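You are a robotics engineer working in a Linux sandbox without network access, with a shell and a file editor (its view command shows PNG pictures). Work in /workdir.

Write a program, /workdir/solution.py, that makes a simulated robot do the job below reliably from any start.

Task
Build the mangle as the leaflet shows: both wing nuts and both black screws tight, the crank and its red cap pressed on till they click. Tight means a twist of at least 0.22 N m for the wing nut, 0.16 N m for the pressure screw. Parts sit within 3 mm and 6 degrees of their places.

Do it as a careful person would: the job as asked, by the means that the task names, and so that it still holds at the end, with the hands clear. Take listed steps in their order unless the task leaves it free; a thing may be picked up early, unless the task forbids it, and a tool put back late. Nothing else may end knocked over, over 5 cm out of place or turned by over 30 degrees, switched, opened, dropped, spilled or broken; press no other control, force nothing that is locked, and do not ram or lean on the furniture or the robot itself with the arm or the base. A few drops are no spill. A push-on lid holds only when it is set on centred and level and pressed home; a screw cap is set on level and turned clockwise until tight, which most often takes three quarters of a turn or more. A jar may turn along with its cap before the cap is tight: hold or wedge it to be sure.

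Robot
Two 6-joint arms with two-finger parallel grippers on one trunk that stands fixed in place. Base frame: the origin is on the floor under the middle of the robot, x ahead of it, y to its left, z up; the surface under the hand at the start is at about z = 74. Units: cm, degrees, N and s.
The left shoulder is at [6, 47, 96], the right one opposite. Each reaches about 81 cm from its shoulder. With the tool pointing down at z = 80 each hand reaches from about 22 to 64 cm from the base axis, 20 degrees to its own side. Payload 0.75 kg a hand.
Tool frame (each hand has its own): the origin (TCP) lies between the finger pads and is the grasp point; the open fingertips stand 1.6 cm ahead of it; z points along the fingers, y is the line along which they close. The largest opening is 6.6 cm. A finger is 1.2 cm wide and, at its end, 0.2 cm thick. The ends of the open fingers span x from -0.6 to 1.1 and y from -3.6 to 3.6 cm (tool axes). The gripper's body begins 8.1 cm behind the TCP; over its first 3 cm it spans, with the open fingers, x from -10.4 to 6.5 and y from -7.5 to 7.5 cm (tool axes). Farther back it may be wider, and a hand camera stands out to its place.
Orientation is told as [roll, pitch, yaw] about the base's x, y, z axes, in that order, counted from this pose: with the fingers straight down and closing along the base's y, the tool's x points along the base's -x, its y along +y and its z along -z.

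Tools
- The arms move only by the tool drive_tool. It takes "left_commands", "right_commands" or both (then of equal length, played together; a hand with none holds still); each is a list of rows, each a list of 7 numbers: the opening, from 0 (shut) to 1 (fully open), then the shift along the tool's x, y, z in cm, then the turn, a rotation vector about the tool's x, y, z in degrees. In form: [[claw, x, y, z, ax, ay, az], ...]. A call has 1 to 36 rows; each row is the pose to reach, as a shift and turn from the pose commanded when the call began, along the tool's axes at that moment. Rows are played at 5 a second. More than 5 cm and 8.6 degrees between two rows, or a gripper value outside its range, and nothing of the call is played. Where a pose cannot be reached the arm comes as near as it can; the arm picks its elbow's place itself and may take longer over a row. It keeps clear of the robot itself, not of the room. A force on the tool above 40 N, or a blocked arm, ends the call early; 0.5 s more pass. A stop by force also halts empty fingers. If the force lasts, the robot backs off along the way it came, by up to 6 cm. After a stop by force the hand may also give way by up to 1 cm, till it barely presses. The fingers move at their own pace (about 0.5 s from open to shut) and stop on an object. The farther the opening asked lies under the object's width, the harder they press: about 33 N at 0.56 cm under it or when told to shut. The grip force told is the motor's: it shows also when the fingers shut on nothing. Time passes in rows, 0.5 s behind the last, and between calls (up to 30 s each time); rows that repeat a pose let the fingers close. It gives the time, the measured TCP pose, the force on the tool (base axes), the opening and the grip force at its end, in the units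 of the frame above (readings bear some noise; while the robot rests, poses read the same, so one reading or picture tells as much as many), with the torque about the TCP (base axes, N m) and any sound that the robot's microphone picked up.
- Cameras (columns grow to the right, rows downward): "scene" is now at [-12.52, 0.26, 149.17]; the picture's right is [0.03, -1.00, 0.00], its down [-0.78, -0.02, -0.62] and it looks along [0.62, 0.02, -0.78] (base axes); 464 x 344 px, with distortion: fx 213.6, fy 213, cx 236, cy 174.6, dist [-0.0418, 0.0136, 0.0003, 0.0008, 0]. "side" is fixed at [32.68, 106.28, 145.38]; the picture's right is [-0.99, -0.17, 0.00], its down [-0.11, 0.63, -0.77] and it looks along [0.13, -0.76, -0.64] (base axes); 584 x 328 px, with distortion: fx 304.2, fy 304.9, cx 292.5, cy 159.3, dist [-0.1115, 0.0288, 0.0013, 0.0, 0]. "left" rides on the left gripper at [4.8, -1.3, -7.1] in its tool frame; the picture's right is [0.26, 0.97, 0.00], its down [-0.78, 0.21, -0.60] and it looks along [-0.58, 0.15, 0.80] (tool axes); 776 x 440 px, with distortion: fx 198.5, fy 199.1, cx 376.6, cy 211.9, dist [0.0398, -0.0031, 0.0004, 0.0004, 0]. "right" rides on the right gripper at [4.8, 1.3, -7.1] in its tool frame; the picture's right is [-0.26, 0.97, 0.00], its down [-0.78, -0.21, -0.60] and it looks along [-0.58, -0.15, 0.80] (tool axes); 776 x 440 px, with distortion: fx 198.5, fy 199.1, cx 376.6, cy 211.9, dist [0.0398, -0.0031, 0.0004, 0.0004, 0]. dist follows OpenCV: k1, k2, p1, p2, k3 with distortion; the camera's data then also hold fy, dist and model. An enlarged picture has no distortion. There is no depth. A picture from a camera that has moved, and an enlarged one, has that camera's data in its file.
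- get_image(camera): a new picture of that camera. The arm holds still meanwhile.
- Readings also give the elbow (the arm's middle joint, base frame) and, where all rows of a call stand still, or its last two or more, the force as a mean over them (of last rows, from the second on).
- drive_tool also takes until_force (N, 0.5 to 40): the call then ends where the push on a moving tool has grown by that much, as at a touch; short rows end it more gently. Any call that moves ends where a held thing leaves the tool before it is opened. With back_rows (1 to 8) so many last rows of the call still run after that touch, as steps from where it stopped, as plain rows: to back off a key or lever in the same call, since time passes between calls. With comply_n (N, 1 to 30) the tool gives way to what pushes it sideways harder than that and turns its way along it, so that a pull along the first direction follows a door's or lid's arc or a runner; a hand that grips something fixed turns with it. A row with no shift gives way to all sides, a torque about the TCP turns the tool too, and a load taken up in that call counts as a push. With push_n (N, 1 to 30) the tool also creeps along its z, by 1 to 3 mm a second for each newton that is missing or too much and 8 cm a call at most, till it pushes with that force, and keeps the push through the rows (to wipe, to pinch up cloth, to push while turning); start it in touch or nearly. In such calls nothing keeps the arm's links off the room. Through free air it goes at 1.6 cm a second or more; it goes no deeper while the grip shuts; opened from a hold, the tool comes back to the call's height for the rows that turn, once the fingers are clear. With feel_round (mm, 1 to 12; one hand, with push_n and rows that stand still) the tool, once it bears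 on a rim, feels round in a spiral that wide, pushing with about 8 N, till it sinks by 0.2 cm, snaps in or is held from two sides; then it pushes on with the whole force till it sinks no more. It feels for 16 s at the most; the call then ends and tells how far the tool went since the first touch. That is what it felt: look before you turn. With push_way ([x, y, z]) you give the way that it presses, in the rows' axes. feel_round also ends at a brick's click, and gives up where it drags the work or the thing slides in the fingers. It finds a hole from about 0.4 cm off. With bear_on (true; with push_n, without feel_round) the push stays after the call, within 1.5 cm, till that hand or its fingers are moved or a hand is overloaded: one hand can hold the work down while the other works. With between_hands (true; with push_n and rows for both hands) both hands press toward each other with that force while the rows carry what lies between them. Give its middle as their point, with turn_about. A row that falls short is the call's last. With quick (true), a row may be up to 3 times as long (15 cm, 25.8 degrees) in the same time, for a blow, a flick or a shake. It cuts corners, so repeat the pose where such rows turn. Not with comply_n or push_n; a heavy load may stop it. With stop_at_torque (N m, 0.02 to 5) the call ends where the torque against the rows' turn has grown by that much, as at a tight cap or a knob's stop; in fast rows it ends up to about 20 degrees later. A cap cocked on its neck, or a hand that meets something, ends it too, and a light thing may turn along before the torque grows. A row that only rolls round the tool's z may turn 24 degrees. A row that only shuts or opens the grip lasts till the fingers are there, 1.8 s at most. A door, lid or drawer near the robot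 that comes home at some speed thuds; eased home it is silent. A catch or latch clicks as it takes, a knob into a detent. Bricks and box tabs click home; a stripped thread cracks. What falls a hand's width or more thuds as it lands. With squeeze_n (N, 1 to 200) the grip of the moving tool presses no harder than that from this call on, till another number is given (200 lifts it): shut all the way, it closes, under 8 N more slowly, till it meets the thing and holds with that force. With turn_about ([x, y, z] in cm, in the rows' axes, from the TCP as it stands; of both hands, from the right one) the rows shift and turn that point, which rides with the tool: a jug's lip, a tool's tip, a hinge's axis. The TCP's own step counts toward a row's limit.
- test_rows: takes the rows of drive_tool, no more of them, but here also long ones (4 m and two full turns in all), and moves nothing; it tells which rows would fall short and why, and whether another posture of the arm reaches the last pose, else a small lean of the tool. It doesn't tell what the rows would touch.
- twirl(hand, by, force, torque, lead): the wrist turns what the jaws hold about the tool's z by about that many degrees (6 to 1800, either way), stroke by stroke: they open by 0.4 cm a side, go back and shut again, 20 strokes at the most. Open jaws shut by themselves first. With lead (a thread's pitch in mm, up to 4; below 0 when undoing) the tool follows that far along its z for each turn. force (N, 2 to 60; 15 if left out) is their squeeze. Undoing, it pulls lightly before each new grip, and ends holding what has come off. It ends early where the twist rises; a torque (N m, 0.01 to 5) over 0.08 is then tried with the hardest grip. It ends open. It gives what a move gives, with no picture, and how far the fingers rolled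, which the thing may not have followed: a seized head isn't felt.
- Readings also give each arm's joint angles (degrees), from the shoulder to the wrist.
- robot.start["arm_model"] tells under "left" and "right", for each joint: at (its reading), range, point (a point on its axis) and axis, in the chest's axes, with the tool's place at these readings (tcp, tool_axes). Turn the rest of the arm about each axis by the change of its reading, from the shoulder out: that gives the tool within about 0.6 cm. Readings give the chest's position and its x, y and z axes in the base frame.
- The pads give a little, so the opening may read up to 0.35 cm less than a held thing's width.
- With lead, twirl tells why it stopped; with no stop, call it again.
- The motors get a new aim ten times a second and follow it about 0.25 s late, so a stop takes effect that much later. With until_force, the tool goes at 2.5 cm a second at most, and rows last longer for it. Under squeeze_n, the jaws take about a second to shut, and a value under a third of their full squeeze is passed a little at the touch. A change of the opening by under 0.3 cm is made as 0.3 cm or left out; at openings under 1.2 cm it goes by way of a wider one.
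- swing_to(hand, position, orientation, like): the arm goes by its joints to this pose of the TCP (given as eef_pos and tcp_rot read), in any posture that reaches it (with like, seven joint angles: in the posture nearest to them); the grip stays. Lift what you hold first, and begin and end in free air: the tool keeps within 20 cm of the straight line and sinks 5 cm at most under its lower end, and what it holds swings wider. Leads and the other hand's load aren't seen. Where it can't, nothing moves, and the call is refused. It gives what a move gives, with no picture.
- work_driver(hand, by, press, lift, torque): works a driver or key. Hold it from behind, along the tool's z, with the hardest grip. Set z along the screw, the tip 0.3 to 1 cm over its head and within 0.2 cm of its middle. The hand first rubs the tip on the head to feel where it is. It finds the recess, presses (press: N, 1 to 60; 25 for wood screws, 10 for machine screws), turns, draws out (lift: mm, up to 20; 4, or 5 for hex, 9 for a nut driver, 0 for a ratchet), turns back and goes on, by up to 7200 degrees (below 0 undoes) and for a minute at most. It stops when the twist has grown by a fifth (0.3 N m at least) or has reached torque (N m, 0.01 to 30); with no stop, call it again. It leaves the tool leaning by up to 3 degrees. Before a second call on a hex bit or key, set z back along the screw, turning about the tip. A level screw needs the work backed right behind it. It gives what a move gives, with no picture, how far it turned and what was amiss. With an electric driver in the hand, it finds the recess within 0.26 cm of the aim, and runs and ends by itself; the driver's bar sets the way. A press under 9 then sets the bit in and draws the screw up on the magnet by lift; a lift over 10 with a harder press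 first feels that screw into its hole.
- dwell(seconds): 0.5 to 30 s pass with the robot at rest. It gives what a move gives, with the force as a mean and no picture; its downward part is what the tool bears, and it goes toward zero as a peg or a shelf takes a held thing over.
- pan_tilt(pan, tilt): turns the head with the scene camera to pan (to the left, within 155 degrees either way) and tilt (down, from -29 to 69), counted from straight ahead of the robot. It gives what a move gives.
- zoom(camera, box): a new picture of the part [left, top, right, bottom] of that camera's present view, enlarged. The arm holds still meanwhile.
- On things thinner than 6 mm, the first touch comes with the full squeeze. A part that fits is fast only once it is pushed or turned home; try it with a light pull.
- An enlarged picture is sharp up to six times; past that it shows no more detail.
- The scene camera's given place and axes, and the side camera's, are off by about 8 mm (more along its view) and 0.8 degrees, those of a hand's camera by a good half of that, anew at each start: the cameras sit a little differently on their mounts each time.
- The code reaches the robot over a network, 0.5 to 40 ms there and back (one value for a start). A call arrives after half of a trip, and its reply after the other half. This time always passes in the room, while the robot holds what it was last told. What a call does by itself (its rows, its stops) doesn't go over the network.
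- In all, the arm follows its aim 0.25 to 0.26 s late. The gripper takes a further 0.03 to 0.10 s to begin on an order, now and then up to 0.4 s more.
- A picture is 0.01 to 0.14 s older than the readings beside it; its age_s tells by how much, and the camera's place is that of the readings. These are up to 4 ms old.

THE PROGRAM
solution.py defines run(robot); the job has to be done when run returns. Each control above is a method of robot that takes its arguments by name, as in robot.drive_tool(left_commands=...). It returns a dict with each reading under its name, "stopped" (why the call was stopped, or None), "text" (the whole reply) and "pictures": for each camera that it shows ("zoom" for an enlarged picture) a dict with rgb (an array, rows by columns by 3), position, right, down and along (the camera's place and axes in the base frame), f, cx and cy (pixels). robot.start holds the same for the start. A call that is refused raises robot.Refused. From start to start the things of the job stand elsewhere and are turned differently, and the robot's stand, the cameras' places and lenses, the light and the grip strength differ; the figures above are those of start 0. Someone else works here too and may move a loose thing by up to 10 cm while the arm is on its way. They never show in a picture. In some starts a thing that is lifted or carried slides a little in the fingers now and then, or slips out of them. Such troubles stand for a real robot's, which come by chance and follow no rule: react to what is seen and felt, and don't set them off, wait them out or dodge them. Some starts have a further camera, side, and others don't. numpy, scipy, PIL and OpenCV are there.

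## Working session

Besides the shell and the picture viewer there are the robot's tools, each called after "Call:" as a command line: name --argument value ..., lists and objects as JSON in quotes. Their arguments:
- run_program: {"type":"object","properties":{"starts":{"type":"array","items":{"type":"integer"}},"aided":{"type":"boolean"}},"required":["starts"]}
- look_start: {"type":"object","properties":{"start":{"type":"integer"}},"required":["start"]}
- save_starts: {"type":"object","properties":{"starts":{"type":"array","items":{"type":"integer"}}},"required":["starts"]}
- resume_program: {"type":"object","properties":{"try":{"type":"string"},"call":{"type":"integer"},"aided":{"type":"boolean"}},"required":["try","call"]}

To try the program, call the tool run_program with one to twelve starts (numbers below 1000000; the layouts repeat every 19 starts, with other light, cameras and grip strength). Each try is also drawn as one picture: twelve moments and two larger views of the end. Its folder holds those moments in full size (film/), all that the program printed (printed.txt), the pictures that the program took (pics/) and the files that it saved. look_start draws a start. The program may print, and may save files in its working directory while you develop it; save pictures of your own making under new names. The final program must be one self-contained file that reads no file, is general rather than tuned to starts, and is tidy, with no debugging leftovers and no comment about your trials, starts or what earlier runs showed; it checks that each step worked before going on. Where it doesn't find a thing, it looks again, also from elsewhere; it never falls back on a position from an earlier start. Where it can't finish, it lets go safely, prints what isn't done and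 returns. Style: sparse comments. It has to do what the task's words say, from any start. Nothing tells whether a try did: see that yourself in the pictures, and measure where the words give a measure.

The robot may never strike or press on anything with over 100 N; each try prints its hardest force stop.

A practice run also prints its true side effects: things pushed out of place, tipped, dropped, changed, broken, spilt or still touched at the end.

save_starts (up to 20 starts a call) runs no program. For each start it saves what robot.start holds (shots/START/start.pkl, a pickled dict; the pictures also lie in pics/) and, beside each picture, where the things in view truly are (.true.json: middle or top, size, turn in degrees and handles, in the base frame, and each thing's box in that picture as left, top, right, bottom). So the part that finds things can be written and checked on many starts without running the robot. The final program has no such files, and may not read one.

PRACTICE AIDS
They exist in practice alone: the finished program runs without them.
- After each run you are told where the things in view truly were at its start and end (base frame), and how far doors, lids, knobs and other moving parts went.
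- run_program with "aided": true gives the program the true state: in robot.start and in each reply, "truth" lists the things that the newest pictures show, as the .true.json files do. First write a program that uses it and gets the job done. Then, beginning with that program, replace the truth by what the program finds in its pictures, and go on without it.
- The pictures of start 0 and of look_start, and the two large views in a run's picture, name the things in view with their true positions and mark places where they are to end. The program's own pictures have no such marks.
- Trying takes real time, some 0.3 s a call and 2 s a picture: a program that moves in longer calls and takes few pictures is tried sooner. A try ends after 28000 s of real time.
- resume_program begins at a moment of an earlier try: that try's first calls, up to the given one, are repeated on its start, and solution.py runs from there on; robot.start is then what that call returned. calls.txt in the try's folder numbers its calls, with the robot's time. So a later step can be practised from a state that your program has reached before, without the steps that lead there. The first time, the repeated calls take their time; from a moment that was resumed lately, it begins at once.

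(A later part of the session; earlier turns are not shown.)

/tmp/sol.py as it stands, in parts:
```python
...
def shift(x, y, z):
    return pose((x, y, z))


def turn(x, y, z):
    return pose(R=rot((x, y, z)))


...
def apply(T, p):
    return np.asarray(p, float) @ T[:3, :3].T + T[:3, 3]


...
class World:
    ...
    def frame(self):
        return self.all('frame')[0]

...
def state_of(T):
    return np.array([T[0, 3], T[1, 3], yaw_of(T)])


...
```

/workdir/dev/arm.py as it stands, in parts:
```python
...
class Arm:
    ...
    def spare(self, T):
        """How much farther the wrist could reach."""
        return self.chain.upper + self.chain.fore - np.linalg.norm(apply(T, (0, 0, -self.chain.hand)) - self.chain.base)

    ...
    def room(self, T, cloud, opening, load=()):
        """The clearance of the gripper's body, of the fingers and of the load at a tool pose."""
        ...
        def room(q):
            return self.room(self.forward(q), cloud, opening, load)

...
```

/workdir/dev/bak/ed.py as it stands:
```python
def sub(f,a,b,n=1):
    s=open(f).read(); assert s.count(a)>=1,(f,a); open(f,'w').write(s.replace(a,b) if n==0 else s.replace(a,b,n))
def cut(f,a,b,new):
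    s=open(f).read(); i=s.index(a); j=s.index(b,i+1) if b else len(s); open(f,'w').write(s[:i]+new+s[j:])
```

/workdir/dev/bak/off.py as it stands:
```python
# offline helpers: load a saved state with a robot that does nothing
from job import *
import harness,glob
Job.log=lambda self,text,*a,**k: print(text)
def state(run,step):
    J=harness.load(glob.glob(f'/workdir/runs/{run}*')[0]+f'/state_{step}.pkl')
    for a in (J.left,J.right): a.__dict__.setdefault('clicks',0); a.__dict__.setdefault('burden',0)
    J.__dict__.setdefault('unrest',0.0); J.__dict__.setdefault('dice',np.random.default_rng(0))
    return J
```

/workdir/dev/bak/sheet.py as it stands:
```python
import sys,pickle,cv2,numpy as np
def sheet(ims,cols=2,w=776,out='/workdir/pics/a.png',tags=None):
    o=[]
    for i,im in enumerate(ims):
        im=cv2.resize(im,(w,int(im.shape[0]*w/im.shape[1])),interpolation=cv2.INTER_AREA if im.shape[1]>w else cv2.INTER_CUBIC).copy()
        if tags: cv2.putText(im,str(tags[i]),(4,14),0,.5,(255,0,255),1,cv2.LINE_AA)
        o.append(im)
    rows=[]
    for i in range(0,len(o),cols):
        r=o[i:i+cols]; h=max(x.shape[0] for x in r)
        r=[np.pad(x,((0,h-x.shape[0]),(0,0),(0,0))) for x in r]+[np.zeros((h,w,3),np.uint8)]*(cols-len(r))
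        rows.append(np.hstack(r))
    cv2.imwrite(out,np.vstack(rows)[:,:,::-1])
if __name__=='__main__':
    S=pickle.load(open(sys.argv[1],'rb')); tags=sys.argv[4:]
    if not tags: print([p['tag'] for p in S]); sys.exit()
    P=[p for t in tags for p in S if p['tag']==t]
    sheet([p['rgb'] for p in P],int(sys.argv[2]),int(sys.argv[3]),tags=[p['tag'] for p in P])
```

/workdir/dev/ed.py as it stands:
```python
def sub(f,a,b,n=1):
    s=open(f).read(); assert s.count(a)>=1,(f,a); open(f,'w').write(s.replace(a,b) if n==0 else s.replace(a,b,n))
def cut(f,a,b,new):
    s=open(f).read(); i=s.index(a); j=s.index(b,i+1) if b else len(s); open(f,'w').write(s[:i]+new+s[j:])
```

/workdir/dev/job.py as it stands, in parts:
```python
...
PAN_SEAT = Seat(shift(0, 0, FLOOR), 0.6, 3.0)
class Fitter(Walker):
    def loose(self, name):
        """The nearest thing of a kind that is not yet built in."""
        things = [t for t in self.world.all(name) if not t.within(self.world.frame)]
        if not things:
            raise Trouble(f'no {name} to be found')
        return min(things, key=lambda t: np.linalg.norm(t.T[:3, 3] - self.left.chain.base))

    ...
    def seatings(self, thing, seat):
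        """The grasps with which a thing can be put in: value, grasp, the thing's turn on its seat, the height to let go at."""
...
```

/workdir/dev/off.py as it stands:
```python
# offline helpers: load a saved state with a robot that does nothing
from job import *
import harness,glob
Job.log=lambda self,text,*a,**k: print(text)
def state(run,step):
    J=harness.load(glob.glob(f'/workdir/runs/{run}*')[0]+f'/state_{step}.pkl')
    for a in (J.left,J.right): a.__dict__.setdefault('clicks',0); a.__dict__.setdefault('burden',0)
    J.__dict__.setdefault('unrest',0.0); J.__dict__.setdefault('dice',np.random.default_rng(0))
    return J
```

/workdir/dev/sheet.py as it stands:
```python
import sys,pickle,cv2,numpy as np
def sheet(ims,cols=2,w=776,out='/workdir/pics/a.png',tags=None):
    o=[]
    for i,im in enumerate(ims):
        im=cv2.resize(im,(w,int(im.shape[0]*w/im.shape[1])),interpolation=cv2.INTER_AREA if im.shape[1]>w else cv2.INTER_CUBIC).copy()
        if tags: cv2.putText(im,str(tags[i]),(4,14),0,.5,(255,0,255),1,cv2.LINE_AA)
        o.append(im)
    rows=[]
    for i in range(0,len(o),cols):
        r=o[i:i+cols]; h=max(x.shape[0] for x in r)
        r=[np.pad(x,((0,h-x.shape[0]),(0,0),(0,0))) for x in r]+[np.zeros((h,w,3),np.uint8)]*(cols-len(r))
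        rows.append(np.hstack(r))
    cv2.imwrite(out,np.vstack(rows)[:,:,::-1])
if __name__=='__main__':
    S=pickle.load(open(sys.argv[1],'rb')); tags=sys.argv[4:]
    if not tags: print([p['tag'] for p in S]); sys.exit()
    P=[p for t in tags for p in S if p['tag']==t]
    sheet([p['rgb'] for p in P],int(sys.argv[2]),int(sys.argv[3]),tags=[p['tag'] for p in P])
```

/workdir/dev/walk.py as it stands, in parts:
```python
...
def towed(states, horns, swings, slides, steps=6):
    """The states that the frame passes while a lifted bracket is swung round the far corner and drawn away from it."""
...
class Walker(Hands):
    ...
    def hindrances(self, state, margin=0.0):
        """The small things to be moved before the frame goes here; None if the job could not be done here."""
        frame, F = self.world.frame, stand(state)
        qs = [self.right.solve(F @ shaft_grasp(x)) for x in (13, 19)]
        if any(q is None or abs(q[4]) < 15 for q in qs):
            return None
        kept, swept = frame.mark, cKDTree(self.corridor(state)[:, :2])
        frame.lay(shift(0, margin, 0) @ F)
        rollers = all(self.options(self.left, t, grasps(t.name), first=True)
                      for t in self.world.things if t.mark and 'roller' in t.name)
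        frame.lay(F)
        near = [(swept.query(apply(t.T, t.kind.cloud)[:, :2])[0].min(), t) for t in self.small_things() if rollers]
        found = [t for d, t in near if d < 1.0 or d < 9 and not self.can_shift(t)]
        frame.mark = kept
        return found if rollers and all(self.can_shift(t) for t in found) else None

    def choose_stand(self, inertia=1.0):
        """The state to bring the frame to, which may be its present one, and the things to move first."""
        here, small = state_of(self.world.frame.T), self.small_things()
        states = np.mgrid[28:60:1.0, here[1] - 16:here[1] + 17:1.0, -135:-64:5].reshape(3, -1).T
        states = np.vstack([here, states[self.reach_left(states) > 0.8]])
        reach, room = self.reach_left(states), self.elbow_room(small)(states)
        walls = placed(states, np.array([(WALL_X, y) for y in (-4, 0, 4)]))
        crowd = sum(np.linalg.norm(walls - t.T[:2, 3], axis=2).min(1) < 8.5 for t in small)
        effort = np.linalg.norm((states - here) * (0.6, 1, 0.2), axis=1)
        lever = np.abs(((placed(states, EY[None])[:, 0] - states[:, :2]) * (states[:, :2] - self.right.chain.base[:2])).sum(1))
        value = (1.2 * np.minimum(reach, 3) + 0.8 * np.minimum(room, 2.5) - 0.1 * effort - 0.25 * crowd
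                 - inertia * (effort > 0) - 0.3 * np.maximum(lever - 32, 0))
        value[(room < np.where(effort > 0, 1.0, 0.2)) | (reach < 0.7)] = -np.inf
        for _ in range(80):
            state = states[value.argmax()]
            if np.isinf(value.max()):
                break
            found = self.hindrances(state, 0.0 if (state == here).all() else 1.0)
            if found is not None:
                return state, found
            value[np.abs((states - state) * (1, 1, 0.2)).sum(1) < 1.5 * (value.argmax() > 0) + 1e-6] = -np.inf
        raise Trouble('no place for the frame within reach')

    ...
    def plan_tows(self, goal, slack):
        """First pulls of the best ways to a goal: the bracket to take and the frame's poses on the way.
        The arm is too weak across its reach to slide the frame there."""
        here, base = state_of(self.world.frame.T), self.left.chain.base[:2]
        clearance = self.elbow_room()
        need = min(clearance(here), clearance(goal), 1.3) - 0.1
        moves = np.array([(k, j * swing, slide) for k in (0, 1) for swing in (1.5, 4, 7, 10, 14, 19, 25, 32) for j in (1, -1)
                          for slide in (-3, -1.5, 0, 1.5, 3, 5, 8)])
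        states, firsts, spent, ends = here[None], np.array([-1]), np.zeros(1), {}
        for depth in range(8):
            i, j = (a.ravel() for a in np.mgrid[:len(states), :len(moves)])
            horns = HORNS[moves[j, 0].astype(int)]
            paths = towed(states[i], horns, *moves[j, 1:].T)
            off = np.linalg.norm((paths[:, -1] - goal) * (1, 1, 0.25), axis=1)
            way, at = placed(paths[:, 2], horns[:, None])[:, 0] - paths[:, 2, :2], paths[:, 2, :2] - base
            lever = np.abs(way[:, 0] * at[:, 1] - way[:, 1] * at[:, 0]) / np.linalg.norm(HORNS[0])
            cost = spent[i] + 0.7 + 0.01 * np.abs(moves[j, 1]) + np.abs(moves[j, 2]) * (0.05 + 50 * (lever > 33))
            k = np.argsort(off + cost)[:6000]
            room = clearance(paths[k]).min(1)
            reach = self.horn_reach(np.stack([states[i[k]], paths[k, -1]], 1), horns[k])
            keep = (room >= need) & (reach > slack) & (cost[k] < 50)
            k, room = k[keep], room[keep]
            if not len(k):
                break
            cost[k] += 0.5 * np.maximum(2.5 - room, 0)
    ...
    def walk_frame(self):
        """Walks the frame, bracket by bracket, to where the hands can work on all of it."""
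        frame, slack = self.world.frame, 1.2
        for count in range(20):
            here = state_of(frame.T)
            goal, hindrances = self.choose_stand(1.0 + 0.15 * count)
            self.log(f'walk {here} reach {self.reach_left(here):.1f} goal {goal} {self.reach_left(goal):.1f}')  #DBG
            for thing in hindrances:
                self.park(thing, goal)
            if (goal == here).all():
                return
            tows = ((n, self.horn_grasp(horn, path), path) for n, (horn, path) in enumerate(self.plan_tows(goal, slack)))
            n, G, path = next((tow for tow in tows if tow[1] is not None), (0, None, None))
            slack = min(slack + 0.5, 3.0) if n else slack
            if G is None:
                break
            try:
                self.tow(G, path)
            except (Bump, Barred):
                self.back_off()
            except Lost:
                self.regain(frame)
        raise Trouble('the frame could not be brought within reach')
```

```bash
cd /workdir/dev; python - <<'E'
from ed import *
sub('walk.py',"        if any(q is None or abs(q[4]) < 15 for q in qs):","        if any(q is None or abs(q[4]) < 15 or abs(q[5]) > 173.5 for q in qs):")
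sub('walk.py',"""                 - inertia * (effort > 0) - 0.3 * np.maximum(lever - 32, 0))
        value[(room < np.where(effort > 0, 1.0, 0.2)) | (reach < 0.7)] = -np.inf""",
"""                 - inertia * (effort > 0) - 0.3 * np.maximum(np.abs(lever - 26) - 6, 0) - 0.04 * np.abs(states[:, 2] + 90))
        value[(room < np.where(effort > 0, 1.0, -1.0)) | (reach < 0.7)] = -np.inf""")
sub('walk.py',"""for swing in (1.5, 4, 7, 10, 14, 19, 25, 32) for j in (1, -1)
                          for slide in (-3, -1.5, 0, 1.5, 3, 5, 8)])""","""for swing in (2, 4.5, 7, 10, 13, 16, 20, 25, 30) for j in (1, -1)
                          for slide in (-2, 0, 1.5, 3.2)])
        swings, slides = 1.08 * moves[:, 1], moves[:, 2] * np.where(moves[:, 2] > 0, 0.8, 0.5) + 0.025 * np.abs(moves[:, 1])""")
sub('walk.py',"paths = towed(states[i], horns, *moves[j, 1:].T)","paths = towed(states[i], horns, swings[j], slides[j])")
sub('walk.py',"np.abs(moves[j, 2]) * (0.05 + 50 * (lever > 33))","np.abs(moves[j, 2]) * (0.05 + 0.3 * (moves[j, 2] < 0) + 50 * (lever > 33))")
sub('walk.py',"for count in range(20):","for count in range(36):")
E
(OMP_NUM_THREADS=1 timeout 560 python simwalk.py 8 078_start100 > /tmp/a.txt 2>&1 &) ; OMP_NUM_THREADS=1 timeout 500 python simwalk.py 4 078_start102 078_start103 078_start101; sleep 5; cat /tmp/a.txt
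```

```text
102 0 ok 5 [ 56.1  10.8 -84.5] -> [ 37.1  14.1 -98.8] reach 1.9 lever 21 room 1.5 min 1.5 8s R-16/-0 L13/-0 L16/3 L7/3 R-30/0
102 1 ok 7 [ 56.3  11.2 -84. ] -> [ 36.3  14.  -94.2] reach 1.9 lever 26 room 1.2 min 1.2 11s R-16/0 L30/3 R-13/0 L7/-0 L4/0 R-20/0 L4/1
102 2 ok 5 [ 56.2  10.5 -85.2] -> [ 37.   13.5 -97.4] reach 1.5 lever 23 room 2.0 min 1.6 8s R-16/-0 L25/3 L7/0 L7/3 R-30/0
102 3 ok 6 [ 57.1   9.5 -83.9] -> [ 37.1  13.6 -94.2] reach 1.2 lever 27 room 1.5 min 1.1 10s [red b] R-13/0 L20/3 R-16/0 L16/1 L7/3 R-20/0
103 0 ok 5 [  52.4   23.6 -101.2] -> [ 38.8  24.5 -94.9] reach 7.7 lever 27 room 2.3 min 2.1 7s Lp13/-0 R-13/-0 Lp16/1 L7/-0 R-16/0
103 1 ok 5 [  52.6   24.  -100.7] -> [ 34.7  24.4 -90.9] reach 9.9 lever 28 room 2.7 min 1.6 8s Lp16/1 L16/3 R-20/0 L13/1 Rp-13/0
103 2 ok 6 [  52.5   23.4 -101.8] -> [ 38.6  23.9 -92.8] reach 7.2 lever 29 room 3.0 min 2.2 10s Lp2/0 Lp25/3 R-7/0 L10/-0 R-7/0 R-13/0
103 3 ok 4 [  53.4   22.3 -100.6] -> [ 38.3  24.8 -92.3] reach 8.0 lever 29 room 2.2 min 1.8 7s R-7/-0 Lp25/3 L13/1 R-25/0
101 0 ok 8 [  58.3   19.  -101.8] -> [ 38.6  20.8 -87.9] reach 4.9 lever 35 room 4.0 min 2.5 13s R-10/0 Lp25/-0 R-16/0 Lp13/3 R13/0 L10/1 L2/1 R-25/0
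101 1 ok 7 [  58.4   19.4 -101.3] -> [ 38.7  20.6 -89.4] reach 4.8 lever 33 room 4.3 min 2.8 12s Lp20/3 L10/3 R-16/-0 L4/-0 L13/1 R10/0 R-30/-0
101 2 ok 7 [  58.4   18.7 -102.4] -> [ 37.8  19.6 -87.4] reach 4.5 lever 35 room 3.8 min 2.0 12s R-10/0 Lp30/3 L10/1 L10/1 L7/0 R-30/0 R-2/-0
101 3 ok 7 [  59.3   17.7 -101.2] -> [ 38.5  20.4 -88. ] reach 4.7 lever 35 room 4.5 min 3.3 12s Lp10/1 R-16/0 Lp13/1 L13/1 L13/1 L2/1 R-25/0
100 0 ok 10 [ 57.1   8.2 -92.3] -> [ 36.2  13.1 -94.7] reach 1.4 lever 25 room 2.0 min 1.8 17s [brass] R-13/0 L20/3 L16/1 [wing ] L2/3 L7/3 L-5/-2 R-4/0 R-25/0 Rp-2/0 L4/1
100 1 ok 8 [ 57.3   8.7 -91.8] -> [  36.6   13.8 -101.2] reach 2.2 lever 18 room 1.5 min 1.5 14s [brass] R-10/0 L20/3 R-13/0 L16/3 R-7/0 L10/1 R2/0 R-20/0
100 2 ok 10 [ 57.2   8.  -92.9] -> [ 36.8  13.7 -97.2] reach 1.7 lever 23 room 1.7 min 1.7 16s [brass] R-4/0 L10/0 L7/1 L-2/1 L2/-0 L7/-0 [wing ] R-20/0 L13/-0 R-20/-0 Lp10/1
100 3 ok 8 [ 58.1   7.  -91.7] -> [ 37.4  13.6 -98.4] reach 1.4 lever 22 room 1.8 min 1.3 13s [brass] R-10/-0 L20/1 R-20/0 L10/3 L2/0 L4/1 L10/3 R-20/0
100 4 ok 7 [ 56.8   8.2 -89.8] -> [ 35.5  12.8 -88.6] reach 1.1 lever 31 room 1.6 min 1.0 12s [brass] R-16/-0 Lp25/3 R-20/0 L13/0 L7/1 L4/3 R-13/0
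100 5 ok 7 [ 56.7   7.6 -92.7] -> [ 35.4  13.  -91.9] reach 1.5 lever 27 room 1.8 min 0.5 13s [brass] L7/0 R-25/0 Lp20/3 L10/1 R-10/-0 L13/1 Rp-13/0
100 6 ok 6 [ 57.6   9.1 -96.1] -> [  37.    13.6 -103.4] reach 2.0 lever 16 room 1.5 min 1.5 11s [brass] L10/3 R-7/0 L13/0 R-20/0 L20/3 R-20/0
100 7 ok 8 [ 57.1   8.4 -92.7] -> [ 37.4  12.9 -97.1] reach 0.8 lever 24 room 2.2 min 2.1 14s [brass] R-10/0 L20/3 L16/1 [wing ] L10/3 L-10/1 R-7/0 L2/-0 R-20/0
```

```bash
cd /workdir/dev; python - <<'E' > /tmp/runs.txt
import glob,re
best={}
for f in sorted(glob.glob('/workdir/runs/0[67]*/state_put_pan.pkl')):
    d=f.split('/')[-2]; n=int(d.split('start')[1])%19
    if d[:3]<'077': best[n]=d
print(' '.join(best[k] for k in sorted(best)))
E
cat /tmp/runs.txt; set -- $(cat /tmp/runs.txt); a="${@:1:10}"; b="${@:11}"; (OMP_NUM_THREADS=1 timeout 560 python simwalk.py 2 $a > /tmp/a.txt 2>&1 &) ; OMP_NUM_THREADS=1 timeout 500 python simwalk.py 2 $b; sleep 30; cat /tmp/a.txt
```

```text
075_start0 072_start20 076_start59 075_start3 075_start4 074_start43 074_start25 075_start7 074_start27 075_start9 076_start48 065_start11 065_start12 074_start32 076_start71 065_start15 076_start35 076_start36 076_start37
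48 0 ok 4 [ 52.8  17.8 -81.9] -> [ 41.7  19.9 -93.5] reach 2.7 lever 32 room 2.5 min 2.1 7s L10/3 R-25/0 L10/0 R-4/0
48 1 ok 6 [ 53.   18.2 -81.4] -> [ 38.3  18.7 -87.8] reach 3.7 lever 35 room 3.1 min 1.8 12s L10/0 [red b] R-25/-0 L20/3 L4/0 R13/0 R-25/0
11 0 ok 5 [ 46.4  33.6 -87.1] -> [ 33.9  36.1 -94.3] reach 3.7 lever 22 room 1.8 min 1.5 9s Lp10/1 Rp-20/-0 Lp7/-0 Lp4/1 Rp-7/0
11 1 ok 13 [ 46.6  34.  -86.6] -> [ 36.1  34.3 -94.9] reach 4.3 lever 23 room 3.5 min 0.8 22s Lp10/0 Rp-20/0 Lp10/1 Lp4/1 Rp-4/1 Rp2/0 Rp-2/0 Rp16/0 Rp4/-0 [red b] Lp-4/1 R7/0 L-10/-2 Rp-25/-0
12 0 ok 12 [  56.3    8.1 -101.6] -> [ 34.9  12.3 -92.4] reach 1.3 lever 26 room 1.3 min 1.3 20s R-10/0 Lp30/0 R-13/0 R-7/0 L13/3 L10/-0 R7/0 R-20/-0 Rp-4/0 Rp4/0 L-2/1 L4/3
12 1 ok 6 [  56.5    8.5 -101.1] -> [ 35.6  13.2 -89.5] reach 1.4 lever 30 room 0.2 min 0.2 10s L20/3 R-16/-0 L20/1 R-16/0 Rp-7/0 Lp13/3
32 0 ok 5 [ 55.8  21.9 -94.7] -> [ 37.5  17.1 -90.6] reach 3.2 lever 31 room 3.9 min 3.2 15s L30/0 [red b] R-16/0 L16/-0 L10/0 R-30/0
32 1 ok 8 [ 56.   22.4 -94.2] -> [ 36.5  17.  -97.2] reach 4.3 lever 22 room 1.4 min 1.4 27s L30/-0 L7/1 [red b] R-20/0 L16/0 L4/-2 L2/-0 R-20/0 Rp-10/0
71 0 ok 6 [ 53.8  31.3 -89.1] -> [ 38.7  30.4 -88.1] reach 4.1 lever 35 room 2.5 min 1.6 12s [brass] R-7/0 Lp20/3 L13/1 R-30/0 Lp4/0 Lp2/-2
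71 1 ok 8 [ 54.   31.7 -88.7] -> [ 37.6  31.3 -90.3] reach 4.8 lever 31 room 3.4 min 1.2 14s [brass] Lp16/3 R-20/0 Lp13/-0 L4/-0 R10/0 R-25/0 Lp4/-2 Rp-2/0
15 0 ok 7 [ 56.7  29.2 -97.7] -> [ 42.4  30.2 -96. ] reach 4.6 lever 28 room 3.8 min 2.3 11s Lp16/1 L4/0 [red b] L7/3 R-16/0 L4/-0 R-10/0 Rp-2/0
15 1 ok 5 [ 56.9  29.6 -97.2] -> [ 38.   31.5 -90.4] reach 4.4 lever 31 room 2.5 min 1.2 8s Lp20/3 L7/1 R-25/-0 Lp16/1 Rp-13/0
35 0 ok 3 [  57.9   21.1 -101.4] -> [ 43.4  21.7 -95.9] reach 2.9 lever 30 room 5.0 min 3.0 6s Lp20/1 L13/3 R-30/-0
35 1 ok 6 [  58.    21.5 -100.9] -> [  41.6   22.9 -105.7] reach 5.4 lever 15 room 2.9 min 2.9 11s Lp25/1 L10/1 R-16/0 L2/1 R-7/0 R-16/-0
36 0 ok 4 [ 47.6  34.9 -90.4] -> [  39.3   33.2 -100.4] reach 4.9 lever 18 room 2.5 min 1.8 7s Lp16/-0 Rp-20/0 Lp2/-2 Rp-4/0
36 1 ok 7 [ 47.8  35.3 -89.9] -> [ 34.8  34.9 -93.6] reach 4.1 lever 24 room 1.9 min 0.6 11s Lp20/1 L4/-0 Rp-13/0 Lp4/1 Lp-13/-2 Rp-10/1 Lp7/0
37 0 ok 7 [  53.6   20.  -101.5] -> [ 37.5  21.3 -85.8] reach 5.7 lever 36 room 3.9 min 2.2 11s Lp13/0 R-20/-0 Lp13/3 L16/-0 R13/0 L4/-0 R-25/0
37 1 ok 4 [  53.8   20.4 -101. ] -> [ 38.   21.1 -88.3] reach 5.4 lever 34 room 4.8 min 3.8 6s Lp25/3 L13/3 R-25/0 R-2/0
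0 0 ok 7 [ 54.9  18.3 -75.7] -> [ 36.2  19.5 -92.9] reach 5.9 lever 27 room 2.7 min 2.2 15s L10/3 R-30/-0 Lp16/-0 L4/3 L2/-0 L4/-2 Rp-20/0
0 1 ok 5 [ 55.1  18.7 -75.2] -> [ 38.4  20.1 -97. ] reach 5.3 lever 24 room 4.0 min 3.0 11s R-16/0 L20/3 R-16/0 L13/0 R-16/0
20 0 ok 5 [ 51.6  21.  -93.4] -> [ 36.7  20.2 -87.5] reach 5.7 lever 34 room 3.0 min 3.0 9s L7/3 L16/1 L13/1 R-20/0 R-7/0
20 1 ok 4 [ 51.8  21.4 -92.9] -> [ 37.9  20.3 -92.3] reach 5.3 lever 29 room 4.3 min 3.6 7s L25/3 L10/-0 R-20/-0 R-10/0
59 0 ok 10 [ 54.5  20.5 -93.9] -> [ 39.8  22.1 -92.6] reach 5.3 lever 31 room 1.8 min 1.3 18s Lp-4/0 Lp16/1 R-13/0 L2/0 L13/3 L4/0 L2/0 R-4/0 L4/0 R-16/0
59 1 ok 5 [ 54.6  20.9 -93.5] -> [ 40.7  21.  -94.1] reach 4.2 lever 30 room 2.8 min 1.7 10s Lp13/1 L4/0 [red b] L13/3 R-13/0 R-16/0
3 0 ok 3 [ 46.6  16.5 -85.5] -> [ 35.7  17.8 -89.2] reach 4.7 lever 31 room 3.2 min 2.5 6s R-10/-0 Lp20/3 Rp-16/0
3 1 ok 4 [ 46.8  16.9 -85. ] -> [ 37.1  16.7 -88.7] reach 3.1 lever 33 room 2.8 min 1.3 8s R-13/0 Lp20/1 L4/-2 R-13/0
4 0 ok 6 [ 53.9  22.2 -93.7] -> [ 38.6  23.  -86.7] reach 6.2 lever 37 room 3.1 min 1.2 10s Lp20/3 R7/0 R-30/-0 Lp13/1 R13/0 R-20/0
4 1 ok 4 [ 54.1  22.6 -93.2] -> [  40.6   24.  -101.7] reach 6.9 lever 20 room 2.2 min 1.5 7s Lp16/0 R-16/0 Lp13/1 R-20/0
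43 0 ok 9 [ 57.1   8.4 -92.1] -> [ 35.6  14.4 -90.4] reach 2.3 lever 29 room 1.5 min 1.5 16s [brass] L13/3 L4/3 L25/1 [wing ] L4/3 L-10/1 L-10/1 R-16/0 R-13/0 L7/3
43 1 ok 6 [ 57.3   8.9 -91.6] -> [ 36.1  12.6 -95.3] reach 1.1 lever 24 room 1.8 min 1.8 11s [brass] L13/3 R-13/0 L13/3 R-20/0 L20/1 Rp-10/0
25 0 ok 4 [  56.8   19.5 -102.8] -> [ 39.4  21.1 -90.6] reach 4.8 lever 33 room 2.1 min 1.5 7s Lp25/3 L-2/1 L16/3 R-30/-0
25 1 ok 4 [  57.    19.9 -102.3] -> [ 39.1  20.4 -87.6] reach 4.3 lever 36 room 2.5 min 1.6 7s Lp20/3 L13/1 L10/3 R-30/-0
7 0 ok 6 [ 56.2  10.8 -84.5] -> [ 36.5  13.2 -95.2] reach 1.3 lever 25 room 1.5 min 1.4 8s R-13/0 L25/3 R-16/0 L13/3 L7/0 R-20/0
7 1 ok 6 [ 56.3  11.2 -84. ] -> [  36.8   13.8 -103.5] reach 2.3 lever 16 room 0.6 min 0.6 10s R-16/0 L30/3 R-7/-0 L10/1 R-25/0 Rp-4/0
27 0 ok 4 [  52.5   24.8 -100.9] -> [ 34.7  25.7 -90.5] reach 10.7 lever 28 room 3.2 min 1.5 7s Lp20/3 L16/3 L2/1 Rp-30/0
27 1 ok 4 [  52.7   25.2 -100.5] -> [ 35.4  25.8 -91.9] reach 10.5 lever 27 room 3.0 min 2.0 7s Lp20/3 R-2/-0 L20/3 Rp-30/0
9 0 ok 5 [ 57.7  31.7 -82.7] -> [  47.3   28.9 -104. ] reach 3.0 lever 22 room 2.6 min 1.6 10s L20/-2 R-30/0 R-7/0 Lp7/-2 R-4/0
9 1 ok 4 [ 57.9  32.1 -82.2] -> [  43.7   31.4 -100.7] reach 4.2 lever 23 room 2.8 min 2.5 8s L20/0 R-30/0 Lp10/0 Rp-13/0
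```

```bash
cd /workdir/dev; python - <<'E'
from ed import *
sub('walk.py',"0.3 * np.maximum(np.abs(lever - 26) - 6, 0) - 0.04 * np.abs(states[:, 2] + 90))","0.3 * np.maximum(np.abs(lever - 25.5) - 6.5, 0) - 0.1 * np.maximum(-108 - states[:, 2], 0))")
sub('walk.py',"self.choose_stand(1.0 + 0.15 * count)","self.choose_stand(1.0 + 0.2 * count)")
E
set -- $(cat /tmp/runs.txt); a="${@:1:10}"; b="${@:11}"; (OMP_NUM_THREADS=1 timeout 560 python simwalk.py 2 $a > /tmp/a.txt 2>&1 &) ; OMP_NUM_THREADS=1 timeout 500 python simwalk.py 2 $b | cut -c1-150; sleep 15; cat /tmp/a.txt | cut -c1-150
```

```text
48 0 ok 5 [ 52.8  17.8 -81.9] -> [ 41.2  20.6 -96.5] reach 3.8 lever 27 room 2.0 min 2.0 9s L10/1 R-25/0 L7/1 L4/-0 R-7/0
48 1 ok 3 [ 53.   18.2 -81.4] -> [ 43.   20.3 -99.7] reach 2.7 lever 25 room 2.0 min 2.0 6s L10/1 L4/1 R-30/0
11 0 ok 4 [ 46.4  33.6 -87.1] -> [ 35.9  33.1 -91.6] reach 4.7 lever 28 room 3.0 min 2.7 7s Lp10/1 Rp-20/-0 Lp7/-0 Rp-2/3
11 1 ok 4 [ 46.6  34.  -86.6] -> [ 35.6  34.3 -93.5] reach 4.3 lever 25 room 3.5 min 2.5 7s Lp10/0 Rp-20/0 Lp10/1 Rp-4/1
12 0 ok 12 [  56.3    8.1 -101.6] -> [ 34.9  12.3 -92.4] reach 1.3 lever 26 room 1.3 min 1.3 20s R-10/0 Lp30/0 R-13/0 R-7/0 L13/3 L10/-0 R7/0 R-20/-0 
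12 1 ok 16 [  56.5    8.5 -101.1] -> [ 35.   12.8 -89.1] reach 1.4 lever 30 room 0.8 min 0.8 26s R-13/0 Lp30/3 L20/1 L7/1 L-10/0 L4/-0 L-4/-2 L10/-0 L
32 0 ok 4 [ 55.8  21.9 -94.7] -> [  40.6   20.  -102.5] reach 4.4 lever 19 room 4.0 min 2.2 18s L30/0 R-30/0 L13/-2 R-16/0
32 1 ok 6 [ 56.   22.4 -94.2] -> [ 37.5  17.2 -88.5] reach 3.1 lever 33 room 3.7 min 3.5 21s L30/-0 L7/0 [red b] R-20/0 L13/-2 L7/3 R-25/0
71 0 ok 5 [ 53.8  31.3 -89.1] -> [ 35.6  33.9 -95.4] reach 5.0 lever 22 room 1.0 min 1.0 9s Lp10/1 [brass] R-16/0 Lp20/3 L4/-0 Rp-25/0
71 1 ok 4 [ 54.   31.7 -88.7] -> [ 37.7  32.8 -92.9] reach 4.3 lever 28 room 3.0 min 2.5 8s [brass] R-10/0 Lp25/1 L7/3 Rp-25/0
15 0 ok 4 [ 56.7  29.2 -97.7] -> [ 42.6  30.1 -95.9] reach 4.6 lever 28 room 4.0 min 2.3 7s Lp16/1 L4/0 [red b] L10/3 R-30/0
15 1 ok 6 [ 56.9  29.6 -97.2] -> [ 42.6  30.7 -97. ] reach 4.4 lever 27 room 3.5 min 1.7 11s Lp20/3 L7/0 [red b] L7/-0 R-30/0 Lp-2/0 Rp-2/0
35 0 ok 3 [  57.9   21.1 -101.4] -> [ 43.5  21.5 -92.1] reach 2.4 lever 35 room 4.5 min 3.4 6s Lp16/3 L20/1 R-30/-0
35 1 ok 4 [  58.    21.5 -100.9] -> [ 42.3  21.6 -90.4] reach 3.2 lever 36 room 4.5 min 3.0 8s Lp30/3 L5/-0 L4/-0 R-30/0
36 0 ok 4 [ 47.6  34.9 -90.4] -> [ 41.5  32.7 -98.4] reach 3.8 lever 23 room 2.7 min 1.8 7s Lp16/-0 [red b] Rp-16/0 Rp-2/0 Lp-2/-2
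36 1 ok 5 [ 47.8  35.3 -89.9] -> [  40.9   33.7 -100.2] reach 3.6 lever 20 room 2.2 min 1.8 10s Lp13/-2 Rp-16/0 Lp2/0 Rp-2/0 Rp-2/0
37 0 ok 4 [  53.6   20.  -101.5] -> [ 43.8  21.7 -92.7] reach 2.3 lever 35 room 4.2 min 3.5 7s Lp13/0 R-20/-0 Lp13/-0 L2/1
37 1 ok 2 [  53.8   20.4 -101. ] -> [ 43.4  22.  -94.2] reach 3.0 lever 32 room 3.8 min 3.8 4s Lp25/3 R-20/0
0 0 ok 4 [ 54.9  18.3 -75.7] -> [  42.    19.4 -102.3] reach 3.1 lever 21 room 4.2 min 2.7 11s L13/3 R-30/0 L7/-2 R-13/0
0 1 ok 4 [ 55.1  18.7 -75.2] -> [ 39.2  20.9 -99.2] reach 5.5 lever 22 room 3.4 min 2.1 11s R-16/0 L20/3 L7/-0 R-30/0
20 0 ok 4 [ 51.6  21.  -93.4] -> [ 38.4  19.7 -94.4] reach 4.8 lever 27 room 4.3 min 1.6 9s L20/-0 R-13/0 L16/-0 R-20/0
20 1 ok 4 [ 51.8  21.4 -92.9] -> [ 38.2  20.4 -89. ] reach 4.9 lever 33 room 4.3 min 2.2 8s L20/0 L10/1 L2/3 R-25/0
59 0 ok 8 [ 54.5  20.5 -93.9] -> [ 43.5  21.2 -92.6] reach 2.3 lever 34 room 2.4 min 1.5 15s Lp-4/0 Lp16/1 R-13/0 L2/0 L10/1 R-7/0 L7/-2 R-7/0
59 1 ok 6 [ 54.6  20.9 -93.5] -> [ 40.9  21.8 -99.4] reach 5.1 lever 23 room 2.0 min 1.7 12s Lp13/1 L4/0 R7/0 [red b] R-16/0 L13/1 R-25/0
3 0 ok 3 [ 46.6  16.5 -85.5] -> [  38.2   17.8 -100.8] reach 4.2 lever 19 room 2.9 min 2.5 7s R-10/-0 L13/1 Rp-16/0
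3 1 ok 5 [ 46.8  16.9 -85. ] -> [ 38.4  16.2 -91. ] reach 2.1 lever 31 room 2.3 min 2.3 11s R-10/0 L16/-0 R-7/0 R-7/0 L7/-2
4 0 ok 4 [ 53.9  22.2 -93.7] -> [  41.1   23.4 -103.5] reach 6.2 lever 18 room 2.8 min 1.6 7s Lp20/1 R-20/-0 L7/0 R-16/0
4 1 ok 4 [ 54.1  22.6 -93.2] -> [ 38.3  22.7 -91.6] reach 6.6 lever 30 room 3.1 min 1.5 7s Lp13/0 L13/3 L7/3 R-30/0
43 0 ok 10 [ 57.1   8.4 -92.1] -> [ 35.3  13.3 -86.5] reach 1.5 lever 33 room 1.5 min 1.0 16s [brass] L13/3 L2/1 L2/3 R-25/0 L10/0 L16/3 L2/3 L2/-2 L-
43 1 ok 7 [ 57.3   8.9 -91.6] -> [  37.9   14.5 -100.5] reach 2.0 lever 20 room 2.0 min 1.5 11s [brass] L13/3 R-13/0 R-10/0 Lp20/3 L4/1 R7/0 R-30/0
25 0 ok 7 [  56.8   19.5 -102.8] -> [ 39.2  20.3 -90.9] reach 4.4 lever 32 room 2.9 min 2.0 12s Lp25/3 R-16/0 L13/0 L7/1 L2/0 L2/-0 R-20/0
25 1 ok 5 [  57.    19.9 -102.3] -> [ 39.2  20.3 -90.1] reach 4.4 lever 33 room 2.9 min 1.8 9s Lp16/0 L7/3 L13/3 L7/1 R-30/0
7 0 ok 7 [ 56.2  10.8 -84.5] -> [ 37.   12.9 -95.7] reach 0.8 lever 25 room 2.0 min 1.3 11s R-13/0 L25/3 L7/3 R-13/0 L2/-0 L7/0 R-20/0
7 1 ok 6 [ 56.3  11.2 -84. ] -> [ 37.4  13.2 -97.9] reach 1.0 lever 23 room 1.5 min 1.5 10s R-16/0 L20/1 L10/1 R-7/-0 L10/1 R-25/0
27 0 ok 4 [  52.5   24.8 -100.9] -> [  44.6   25.  -103.2] reach 3.9 lever 21 room 2.9 min 2.2 7s R-4/0 Lp20/-0 R-7/0 R-10/0
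27 1 ok 3 [  52.7   25.2 -100.5] -> [ 42.1  25.9 -94.8] reach 6.3 lever 30 room 3.0 min 2.2 6s Lp20/3 L10/-2 R-25/0
9 0 ok 7 [ 57.7  31.7 -82.7] -> [ 47.2  29.5 -99.6] reach 3.4 lever 28 room 2.8 min 1.8 13s L20/-2 R-30/0 R-7/0 Lp4/-2 Lp2/3 Lp4/-2 R-4/-0
9 1 ok 6 [ 57.9  32.1 -82.2] -> [  44.6   31.7 -100.4] reach 3.3 lever 24 room 2.4 min 2.4 11s L20/0 R-30/0 Lp10/0 R-10/0 Lp-2/0 Rp-2/0
```

```bash
cd /workdir/dev; for r in $(cat /tmp/runs.txt); do echo -n "$r: "; grep -a "\] walk \[" ../runs/$r/log.txt | tail -1 | sed 's/.*walk//; s/goal.*//' | tr '\n' ' '; grep -ac "\] tow [LR]" ../runs/$r/log.txt; done; ./lg 078_start101 | sed -n '/saved prepare/,/saved put_pan/p' | cut -c1-260
```

```text
075_start0:  [ 41.43  18.65 -94.12] reach 2.1  4
072_start20:  [ 41.01  20.91 -94.75] reach 3.9  3
076_start59:  [ 40.65  20.53 -92.17] reach 3.7  5
075_start3:  [ 36.66  16.83 -96.99] reach 4.0  3
075_start4:  [ 39.    22.48 -90.58] reach 5.9  3
074_start43:  [ 35.    14.24 -93.3 ] reach 2.8  13
074_start25:  [ 38.51  20.   -91.  ] reach 4.6  5
075_start7:  [  36.82   12.14 -101.99] reach 0.9  10
074_start27:  [ 43.    25.87 -96.2 ] reach 5.8  5
075_start9:  [ 43.52  32.02 -99.25] reach 3.4  6
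076_start48:  [  42.62   20.42 -104.21] reach 3.4  3
065_start11:  [ 36.61  34.81 -95.97] reach 3.9  5
065_start12:  [  36.56   11.7  -105.68] reach 1.0  14
074_start32:  [ 35.7   17.48 -96.53] reach 5.0  5
076_start71:  [  44.44   28.07 -103.51] reach 5.3  8
065_start15:  [ 43.19  28.82 -95.79] reach 5.2  3
076_start35:  [ 42.99  22.68 -97.3 ] reach 4.0  4
076_start36:  [ 41.03  33.52 -98.4 ] reach 3.3  11
076_start37:  [ 43.23  21.27 -97.29] reach 3.0  3
[45 91s] === saved prepare at call 45
[45 91s] shift pan by right to [37. 15.] 90 lean 24 tilt 0 to 0 span 0.3 0.3
[48 98s] spot pan 0.68 edges 0.63 <10>
[53 104s] take pan right miss [0.03 0. -0.08 -0.53 -0.12 0.27] opening 0.22 settle [0.37, 0.09]
[56 110s] holds pan 0.40 [-0. -0.03 -0.01 -0.08 0.08 -0.09] 0.40 [-0.08 -0.03 0.09 0.27 -0.69 -0.23] <11>
[61 116s] fetch pan lean 15 height 0.0
[64 126s] locate 0.56 n 912 fix [0.08 0.02 -0.12 -0.06 -0.18 0.27] <12>
[66 128s] spot pan 0.68 edges 0.62 <13>
[73 136s] take pan left miss [-0.15 0.05 -0.05 0.2 -0.15 -0.15] opening 0.22 settle [0.17, 0.26, 0.12]
[76 140s] holds pan 0.66 [-0. 0.04 -0. 0.22 -0.09 0.36] 0.66 [-0. 0.04 -0.01 0.28 -0.17 0.46] <14>
 [77] drive_tool stopped=stopped in row 6 (left hand): the force on the tool passed its limit at 41 N (the readings are from after the stop); the commanded pose is now th
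[77 141s] note Bump()
[77 141s] back off
[81 145s] holds pan 0.50 [0. -0.03 0.08 0.39 -2.17 -0.81] 0.62 [-0.18 0.03 -0.45 3.94 -4.89 -1.07] <15>
[83 147s] holds pan 0.47 [-0. 0. -0.01 0.25 -0.03 -0.12] 0.47 [-0.02 -0. -0.09 0.58 -0.26 -0.16] <16>
[86 150s] pan (0.45, 0.0, 1) [-0.31 0.91 0.51] f [1.1 -1. 10.3]
[87 151s] pan (-0.5, 0.0, 1) [-0.25 0.68 0.53] f [11.8 -5.1 -1.4]
 [88] drive_tool stopped=stopped in row 3 (left hand): the force on the tool passed its limit at 40 N (the readings are from after the stop); the commanded pose is now th
[88 152s] note Bump()
[88 152s] back off
[92 157s] holds pan 0.60 [-0. 0.01 -0.05 -0.38 -0.19 -0.09] 0.63 [-0.05 -0.01 -0.18 0.34 -0.38 -0. ] <17>
[94 159s] holds pan 0.48 [-0. 0. -0.01 0.23 0.04 -0.12] 0.49 [-0.02 -0.01 -0.09 0.54 -0.38 -0.15] <18>
[97 162s] pan (0.45, 0.0, 1) [-0.42 0.7 0.83] f [-3.3 1.9 11.4]
[98 163s] pan (-0.5, 0.0, 1) [-0.27 0.5 0.84] f [4. -0.7 4.5]
[99 165s] pan (-0.5, -0.1, 0) [0.06 0.49 1.27] f [-4.2 2.8 11.7]
[103 168s] locate 0.32 n 151 fix [0. 0. 0. 0. 0. 0.] <19>
[104 168s] inspect pan 0.18 n 278 off [0.08 0.14 0.03] [-3.05 0.05 0.46] of [0.18] <20>
[104 168s] seated pan 0.18 off 0.00
[105 168s] locate 0.32 n 153 fix [0. 0. 0. 0. 0. 0.] <21>
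[106 168s] inspect pan 0.59 n 229 off [0.24 0.56 0.18] [3.26 0.75 1.36] of [0.19 0.52 0.59] <22>
[106 168s] seated pan 0.59 off 0.77
[107 171s] shift pan by left to [37. 21.] -75 lean 24 tilt 3 to 0 span 0.3 0.3
[109 179s] locate 0.64 n 426 fix [0.09 -0.14 0.1 -0.7 0.02 0.07] <23>
[110 179s] inspect pan 0.43 n 255 off [0.12 -0.34 0.39] [-3.82 -2.52 1.51] of [0.43] <24>
[119 188s] take pan left miss [-0.25 0.04 0.03 -0.39 -0.61 0.53] opening 0.23 settle [0.22, 0.29, 0.2, 0.4]
[123 200s] holds pan 0.30 [0. 0.04 -0.01 -0.43 -0.94 -0.43] 0.45 [-0.31 0.06 0.13 -1.73 -2.86 0.53] <25>
[128 205s] fetch pan lean 15 height 0.0
[130 207s] locate 0.56 n 923 fix [0.03 -0.02 -0.04 -0.15 -0.11 0.13] <26>
[132 210s] spot pan 0.67 edges 0.62 <27>
[140 218s] take pan left miss [-0.19 -0.08 -0.06 -0.18 -0.07 -0.09] opening 0.22 settle [0.19, 0.15, 0.2, 0.2]
[143 222s] holds pan 0.66 [0. 0.05 -0.01 0.15 -0.4 0.34] 0.66 [-0.01 0.04 -0.03 0.27 -0.6 0.45] <28>
[145 225s] holds pan 0.51 [0. 0.01 0.01 0.23 -0.01 -0.02] 0.50 [-0.03 -0.01 -0.09 0.25 -1.74 0.31] <29>
[148 228s] pan (0.45, 0.0, 1) [-0.33 0.28 -0.06] f [-2.7 1.5 0.9]
[149 229s] pan (-0.5, 0.0, 1) [0.09 -0.15 0.04] f [7.5 -2.2 -3.2]
[150 231s] pan (-0.5, -0.1, 0) [0.13 -0.18 0.21] f [-0.4 1.9 -0.1]
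[154 233s] locate 0.57 n 256 fix [-0.05 0.02 0.05 -0.18 -0.06 -0.25] <30>
[155 233s] inspect pan 0.58 n 230 off [0.08 -0.09 0.03] [-0.88 -0.2 0.14] of [0.58] <31>
[155 233s] seated pan 0.58 off 0.13
[156 236s] === saved put_pan at call 156
```

```bash
cd /workdir/dev; grep -a -A12 "^\[77\]\|^77 \|^\[88\]" ../runs/078_start101/texts.txt | cut -c1-400 | head -40; cat > t74.py <<'E'
from off import *
import sys
np.set_printoptions(precision=2,suppress=True,linewidth=200)
for run in sys.argv[1:]:
    J=state(run,'prepare'); w=J.world; pan=J.loose('pan'); frame=w.frame; arm=J.left
    S=J.seatings(pan,PAN_SEAT); print(run,state_of(frame.T))
    cloud=w.cloud([pan])
    for v,G,spin,h in S:
        T=PAN_SEAT.T@turn(0,0,spin); k=np.sign((T@G)[0,2]); corner=shift(k*8.5,-5,FLOOR)
        def at(inward,height,tilt):
            lean=corner@turn(4.5*tilt,3.2*k*tilt,0)@inv(corner)
            return frame.T@shift(-k*inward,inward,height)@lean@T@G
        print('  ',round(v,2),spin,(T@G)[:3,3],k,'spare',round(arm.spare(at(0.45,1.8,1)),1))
        for P in [shift(*-y*frame.T[:3,1])@at(0.45,1.8,1) for y in (6,4,2,0)]+[at(0.45,0,1),at(-0.5,0,1),at(-0.5,-0.1,0),at(0,0,0)]:
            sides=[arm.room(P,cloud[(apply(inv(frame.T),cloud)[:,0]*j>0)],0.3)[0] for j in (-1,1)]
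            print('      ',np.array(sides),end='')
        print()
E
python t74.py 078_start101 078_start100 076_start59
```

```text
078_start101 [  57.22   19.36 -102.66]
   -0.07 0 [ 0.03 -4.85  3.84] 1.0 spare 9.3
       [3.81 4.41]       [2.3  2.57]       [1.09 2.08]       [1.08 2.05]       [1.06 1.71]       [1.73 0.79]       [1.41 1.59]       [1.06 2.09]
   -0.38 180 [-0.03 -4.85  3.84] -1.0 spare 6.7
       [4.41 3.81]       [2.57 2.3 ]       [2.02 1.09]       [1.81 1.08]       [1.47 1.06]       [0.79 1.73]       [1.49 1.41]       [2.   1.06]
   -0.38 0 [-0.03 -4.85  3.84] -1.0 spare 6.7
       [4.41 3.81]       [2.57 2.3 ]       [2.02 1.09]       [1.81 1.08]       [1.47 1.06]       [0.79 1.73]       [1.49 1.41]       [2.   1.06]
   -0.07 180 [ 0.03 -4.85  3.84] 1.0 spare 9.3
       [3.81 4.41]       [2.3  2.57]       [1.09 2.08]       [1.08 2.05]       [1.06 1.71]       [1.73 0.79]       [1.41 1.59]       [1.06 2.09]
078_start100 [ 57.09   8.21 -92.36]
   0.12 0 [ 0.03 -4.85  3.84] 1.0 spare 3.8
       [3.81 4.41]       [2.3  2.57]       [1.09 2.08]       [1.08 2.05]       [1.06 1.71]       [1.73 0.79]       [1.41 1.59]       [1.06 2.09]
   0.12 180 [ 0.03 -4.85  3.84] 1.0 spare 3.8
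       [3.81 4.41]       [2.3  2.57]       [1.09 2.08]       [1.08 2.05]       [1.06 1.71]       [1.73 0.79]       [1.41 1.59]       [1.06 2.09]
076_start59 [ 54.44  20.49 -93.89]
   -0.02 0 [ 0.03 -4.85  3.84] 1.0 spare 12.6
       [3.81 4.41]       [2.3  2.57]       [1.09 2.08]       [1.08 2.05]       [1.06 1.71]       [1.73 0.79]       [1.41 1.59]       [1.06 2.09]
   -0.0 0 [0.03 4.85 3.84] 1.0 spare 3.5
       [0.93 2.13]       [0.98 2.  ]       [0.98 1.97]       [0.97 1.94]       [1.13 1.6 ]       [1.7  0.68]       [1.41 1.54]       [1.06 2.05]
   -0.48 180 [-0.03 -4.85  3.84] -1.0 spare 8.6
       [4.41 3.81]       [2.57 2.3 ]       [2.02 1.09]       [1.81 1.08]       [1.47 1.06]       [0.79 1.73]       [1.49 1.41]       [2.   1.06]
   -0.48 0 [-0.03 -4.85  3.84] -1.0 spare 8.6
       [4.41 3.81]       [2.57 2.3 ]       [2.02 1.09]       [1.81 1.08]       [1.47 1.06]       [0.79 1.73]       [1.49 1.41]       [2.   1.06]
   -0.0 180 [0.03 4.85 3.84] 1.0 spare 3.5
       [0.93 2.13]       [0.98 2.  ]       [0.98 1.97]       [0.97 1.94]       [1.13 1.6 ]       [1.7  0.68]       [1.41 1.54]       [1.06 2.05]
   -0.02 180 [ 0.03 -4.85  3.84] 1.0 spare 12.6
       [3.81 4.41]       [2.3  2.57]       [1.09 2.08]       [1.08 2.05]       [1.06 1.71]       [1.73 0.79]       [1.41 1.59]       [1.06 2.09]
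```

```bash
cd /workdir/dev; head -c 600 ../runs/078_start101/texts.txt; echo; grep -an "passed its limit" ../runs/078_start101/texts.txt | cut -c1-900; ls ../runs/078_start101/dbg | head -20; sed -n 74,90p ../runs/078_start101/calls.txt | cut -c1-200; grep -c . show.py; cat show.py | head -30
```

```text
#1 drive_tool {} keys=['stopped', 'text', 'time', "left joints allow a turn about the tool's z of", 'chest position', 'chest axes', 'head pan, tilt', 'pictures']
time: 5.0
left_eef_pos: [14.88, 77.76, 107.57]
left_tcp_rot: [-1.0, 0.8, 69.6]
left_ft_force: [1.5, 2.0, 1.4]
left_moment: [-0.04, 0.04, 0.01]
left_opening: 6.6
left_finger_force: 0.0
left_joint angles: [-74.5, -6.8, 0.0, 94.9, 0.9, 92.8, -4.9]
left_elbow: [6.59, 49.29, 126.52]
right_eef_pos: [31.9, -15.18, 106.28]
right_tcp_rot: [-0.7, 0.7, 0.3]
right_ft_force: [-0.7, 0.8, 0.5]
right_moment: [-0.04, -0.01, 0.01]
right_opening: 6.6
ri
1217:stopped in row 6 (left hand): the force on the tool passed its limit at 41 N (the readings are from after the stop); the commanded pose is now the measured one
1428:stopped in row 3 (left hand): the force on the tool passed its limit at 40 N (the readings are from after the stop); the commanded pose is now the measured one
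1.jpg
1.pkl
10.jpg
10.pkl
10r.png
11.jpg
11.pkl
11r.png
12.jpg
12.pkl
12r.png
13.jpg
13.pkl
13r.png
14.jpg
14.pkl
14r.png
15.jpg
15.pkl
15r.png
74 136.7 s drive_tool
75 139.5 s drive_tool
76 139.6 s get_image
77 141.4 s drive_tool
78 142.4 s drive_tool
79 143.8 s drive_tool
80 144.6 s swing_to
81 144.6 s get_image
82 146.9 s drive_tool
83 146.9 s get_image
84 147.8 s drive_tool
85 148.6 s drive_tool
86 149.9 s drive_tool
87 151.3 s drive_tool
88 152.2 s drive_tool
89 153.2 s drive_tool
90 155.9 s drive_tool
5
import sys,glob,cv2
from sheet import sheet
d=glob.glob(f'/workdir/runs/{sys.argv[1]}*')[0]; cols=int(sys.argv[2]); w=int(sys.argv[3])
def f(k): return f'{d}/dbg/{k}.png' if k.endswith('r') else f'{d}/dbg/{k}.jpg' if k[0].isdigit() else glob.glob(f'{d}/film/*{k[1:]}*')[0]
sheet([cv2.imread(f(k))[:,:,::-1] for k in sys.argv[4:]],cols,w,tags=sys.argv[4:])
```

```bash
cd /workdir/dev; sed -n '1185,1260p' ../runs/078_start101/texts.txt | grep -av "right_\|chest\|head\|elbow" | cut -c1-300; python show.py 078_start101 2 776 12 14 15 16; tail -12 sheet.py
```

```text
left joints allow a turn about the tool's z of: [80.0, -260.0]
#76 get_image {'camera': 'left'} keys=['stopped', 'text', 'taken', 'pictures']
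taken
time: 141.4
left_eef_pos: [42.52, 21.76, 77.6]
left_tcp_rot: [-1.2, -7.4, -108.1]
left_ft_force: [1.4, 0.3, 2.0]
left_moment: [-0.07, -0.31, 0.21]
left_opening: 0.29
left_finger_force: 32.6
left_joint angles: [31.3, 34.3, 0.0, 97.6, 10.1, 48.0, -83.7]
left joints allow a turn about the tool's z of: [90.0, -260.0]
stops so far: 1, the hardest at 41 N
stopped in row 6 (left hand): the force on the tool passed its limit at 41 N (the readings are from after the stop); the commanded pose is now the measured one
time: 142.4
left_eef_pos: [42.95, 21.51, 81.61]
left_tcp_rot: [0.2, -7.6, -108.2]
left_ft_force: [0.4, -0.3, -3.0]
left_moment: [-0.05, 0.01, -0.03]
left_opening: 0.22
left_finger_force: 32.8
left_joint angles: [31.3, 29.5, 0.0, 96.8, 9.3, 52.1, -82.6]
left joints allow a turn about the tool's z of: [90.0, -250.0]
stops so far: 1, the hardest at 41 N
time: 143.8
left_eef_pos: [38.37, 23.17, 81.12]
left_tcp_rot: [3.2, -12.0, -107.0]
left_ft_force: [2.2, -1.6, -2.6]
left_moment: [0.0, 0.08, -0.01]
left_opening: 0.22
left_finger_force: 32.6
left_joint angles: [31.0, 21.6, 0.0, 113.0, 16.8, 40.6, -88.0]
left joints allow a turn about the tool's z of: [80.0, -260.0]
        o.append(im)
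    rows=[]
    for i in range(0,len(o),cols):
        r=o[i:i+cols]; h=max(x.shape[0] for x in r)
        r=[np.pad(x,((0,h-x.shape[0]),(0,0),(0,0))) for x in r]+[np.zeros((h,w,3),np.uint8)]*(cols-len(r))
        rows.append(np.hstack(r))
    cv2.imwrite(out,np.vstack(rows)[:,:,::-1])
if __name__=='__main__':
    S=pickle.load(open(sys.argv[1],'rb')); tags=sys.argv[4:]
    if not tags: print([p['tag'] for p in S]); sys.exit()
    P=[p for t in tags for p in S if p['tag']==t]
    sheet([p['rgb'] for p in P],int(sys.argv[2]),int(sys.argv[3]),tags=[p['tag'] for p in P])
```

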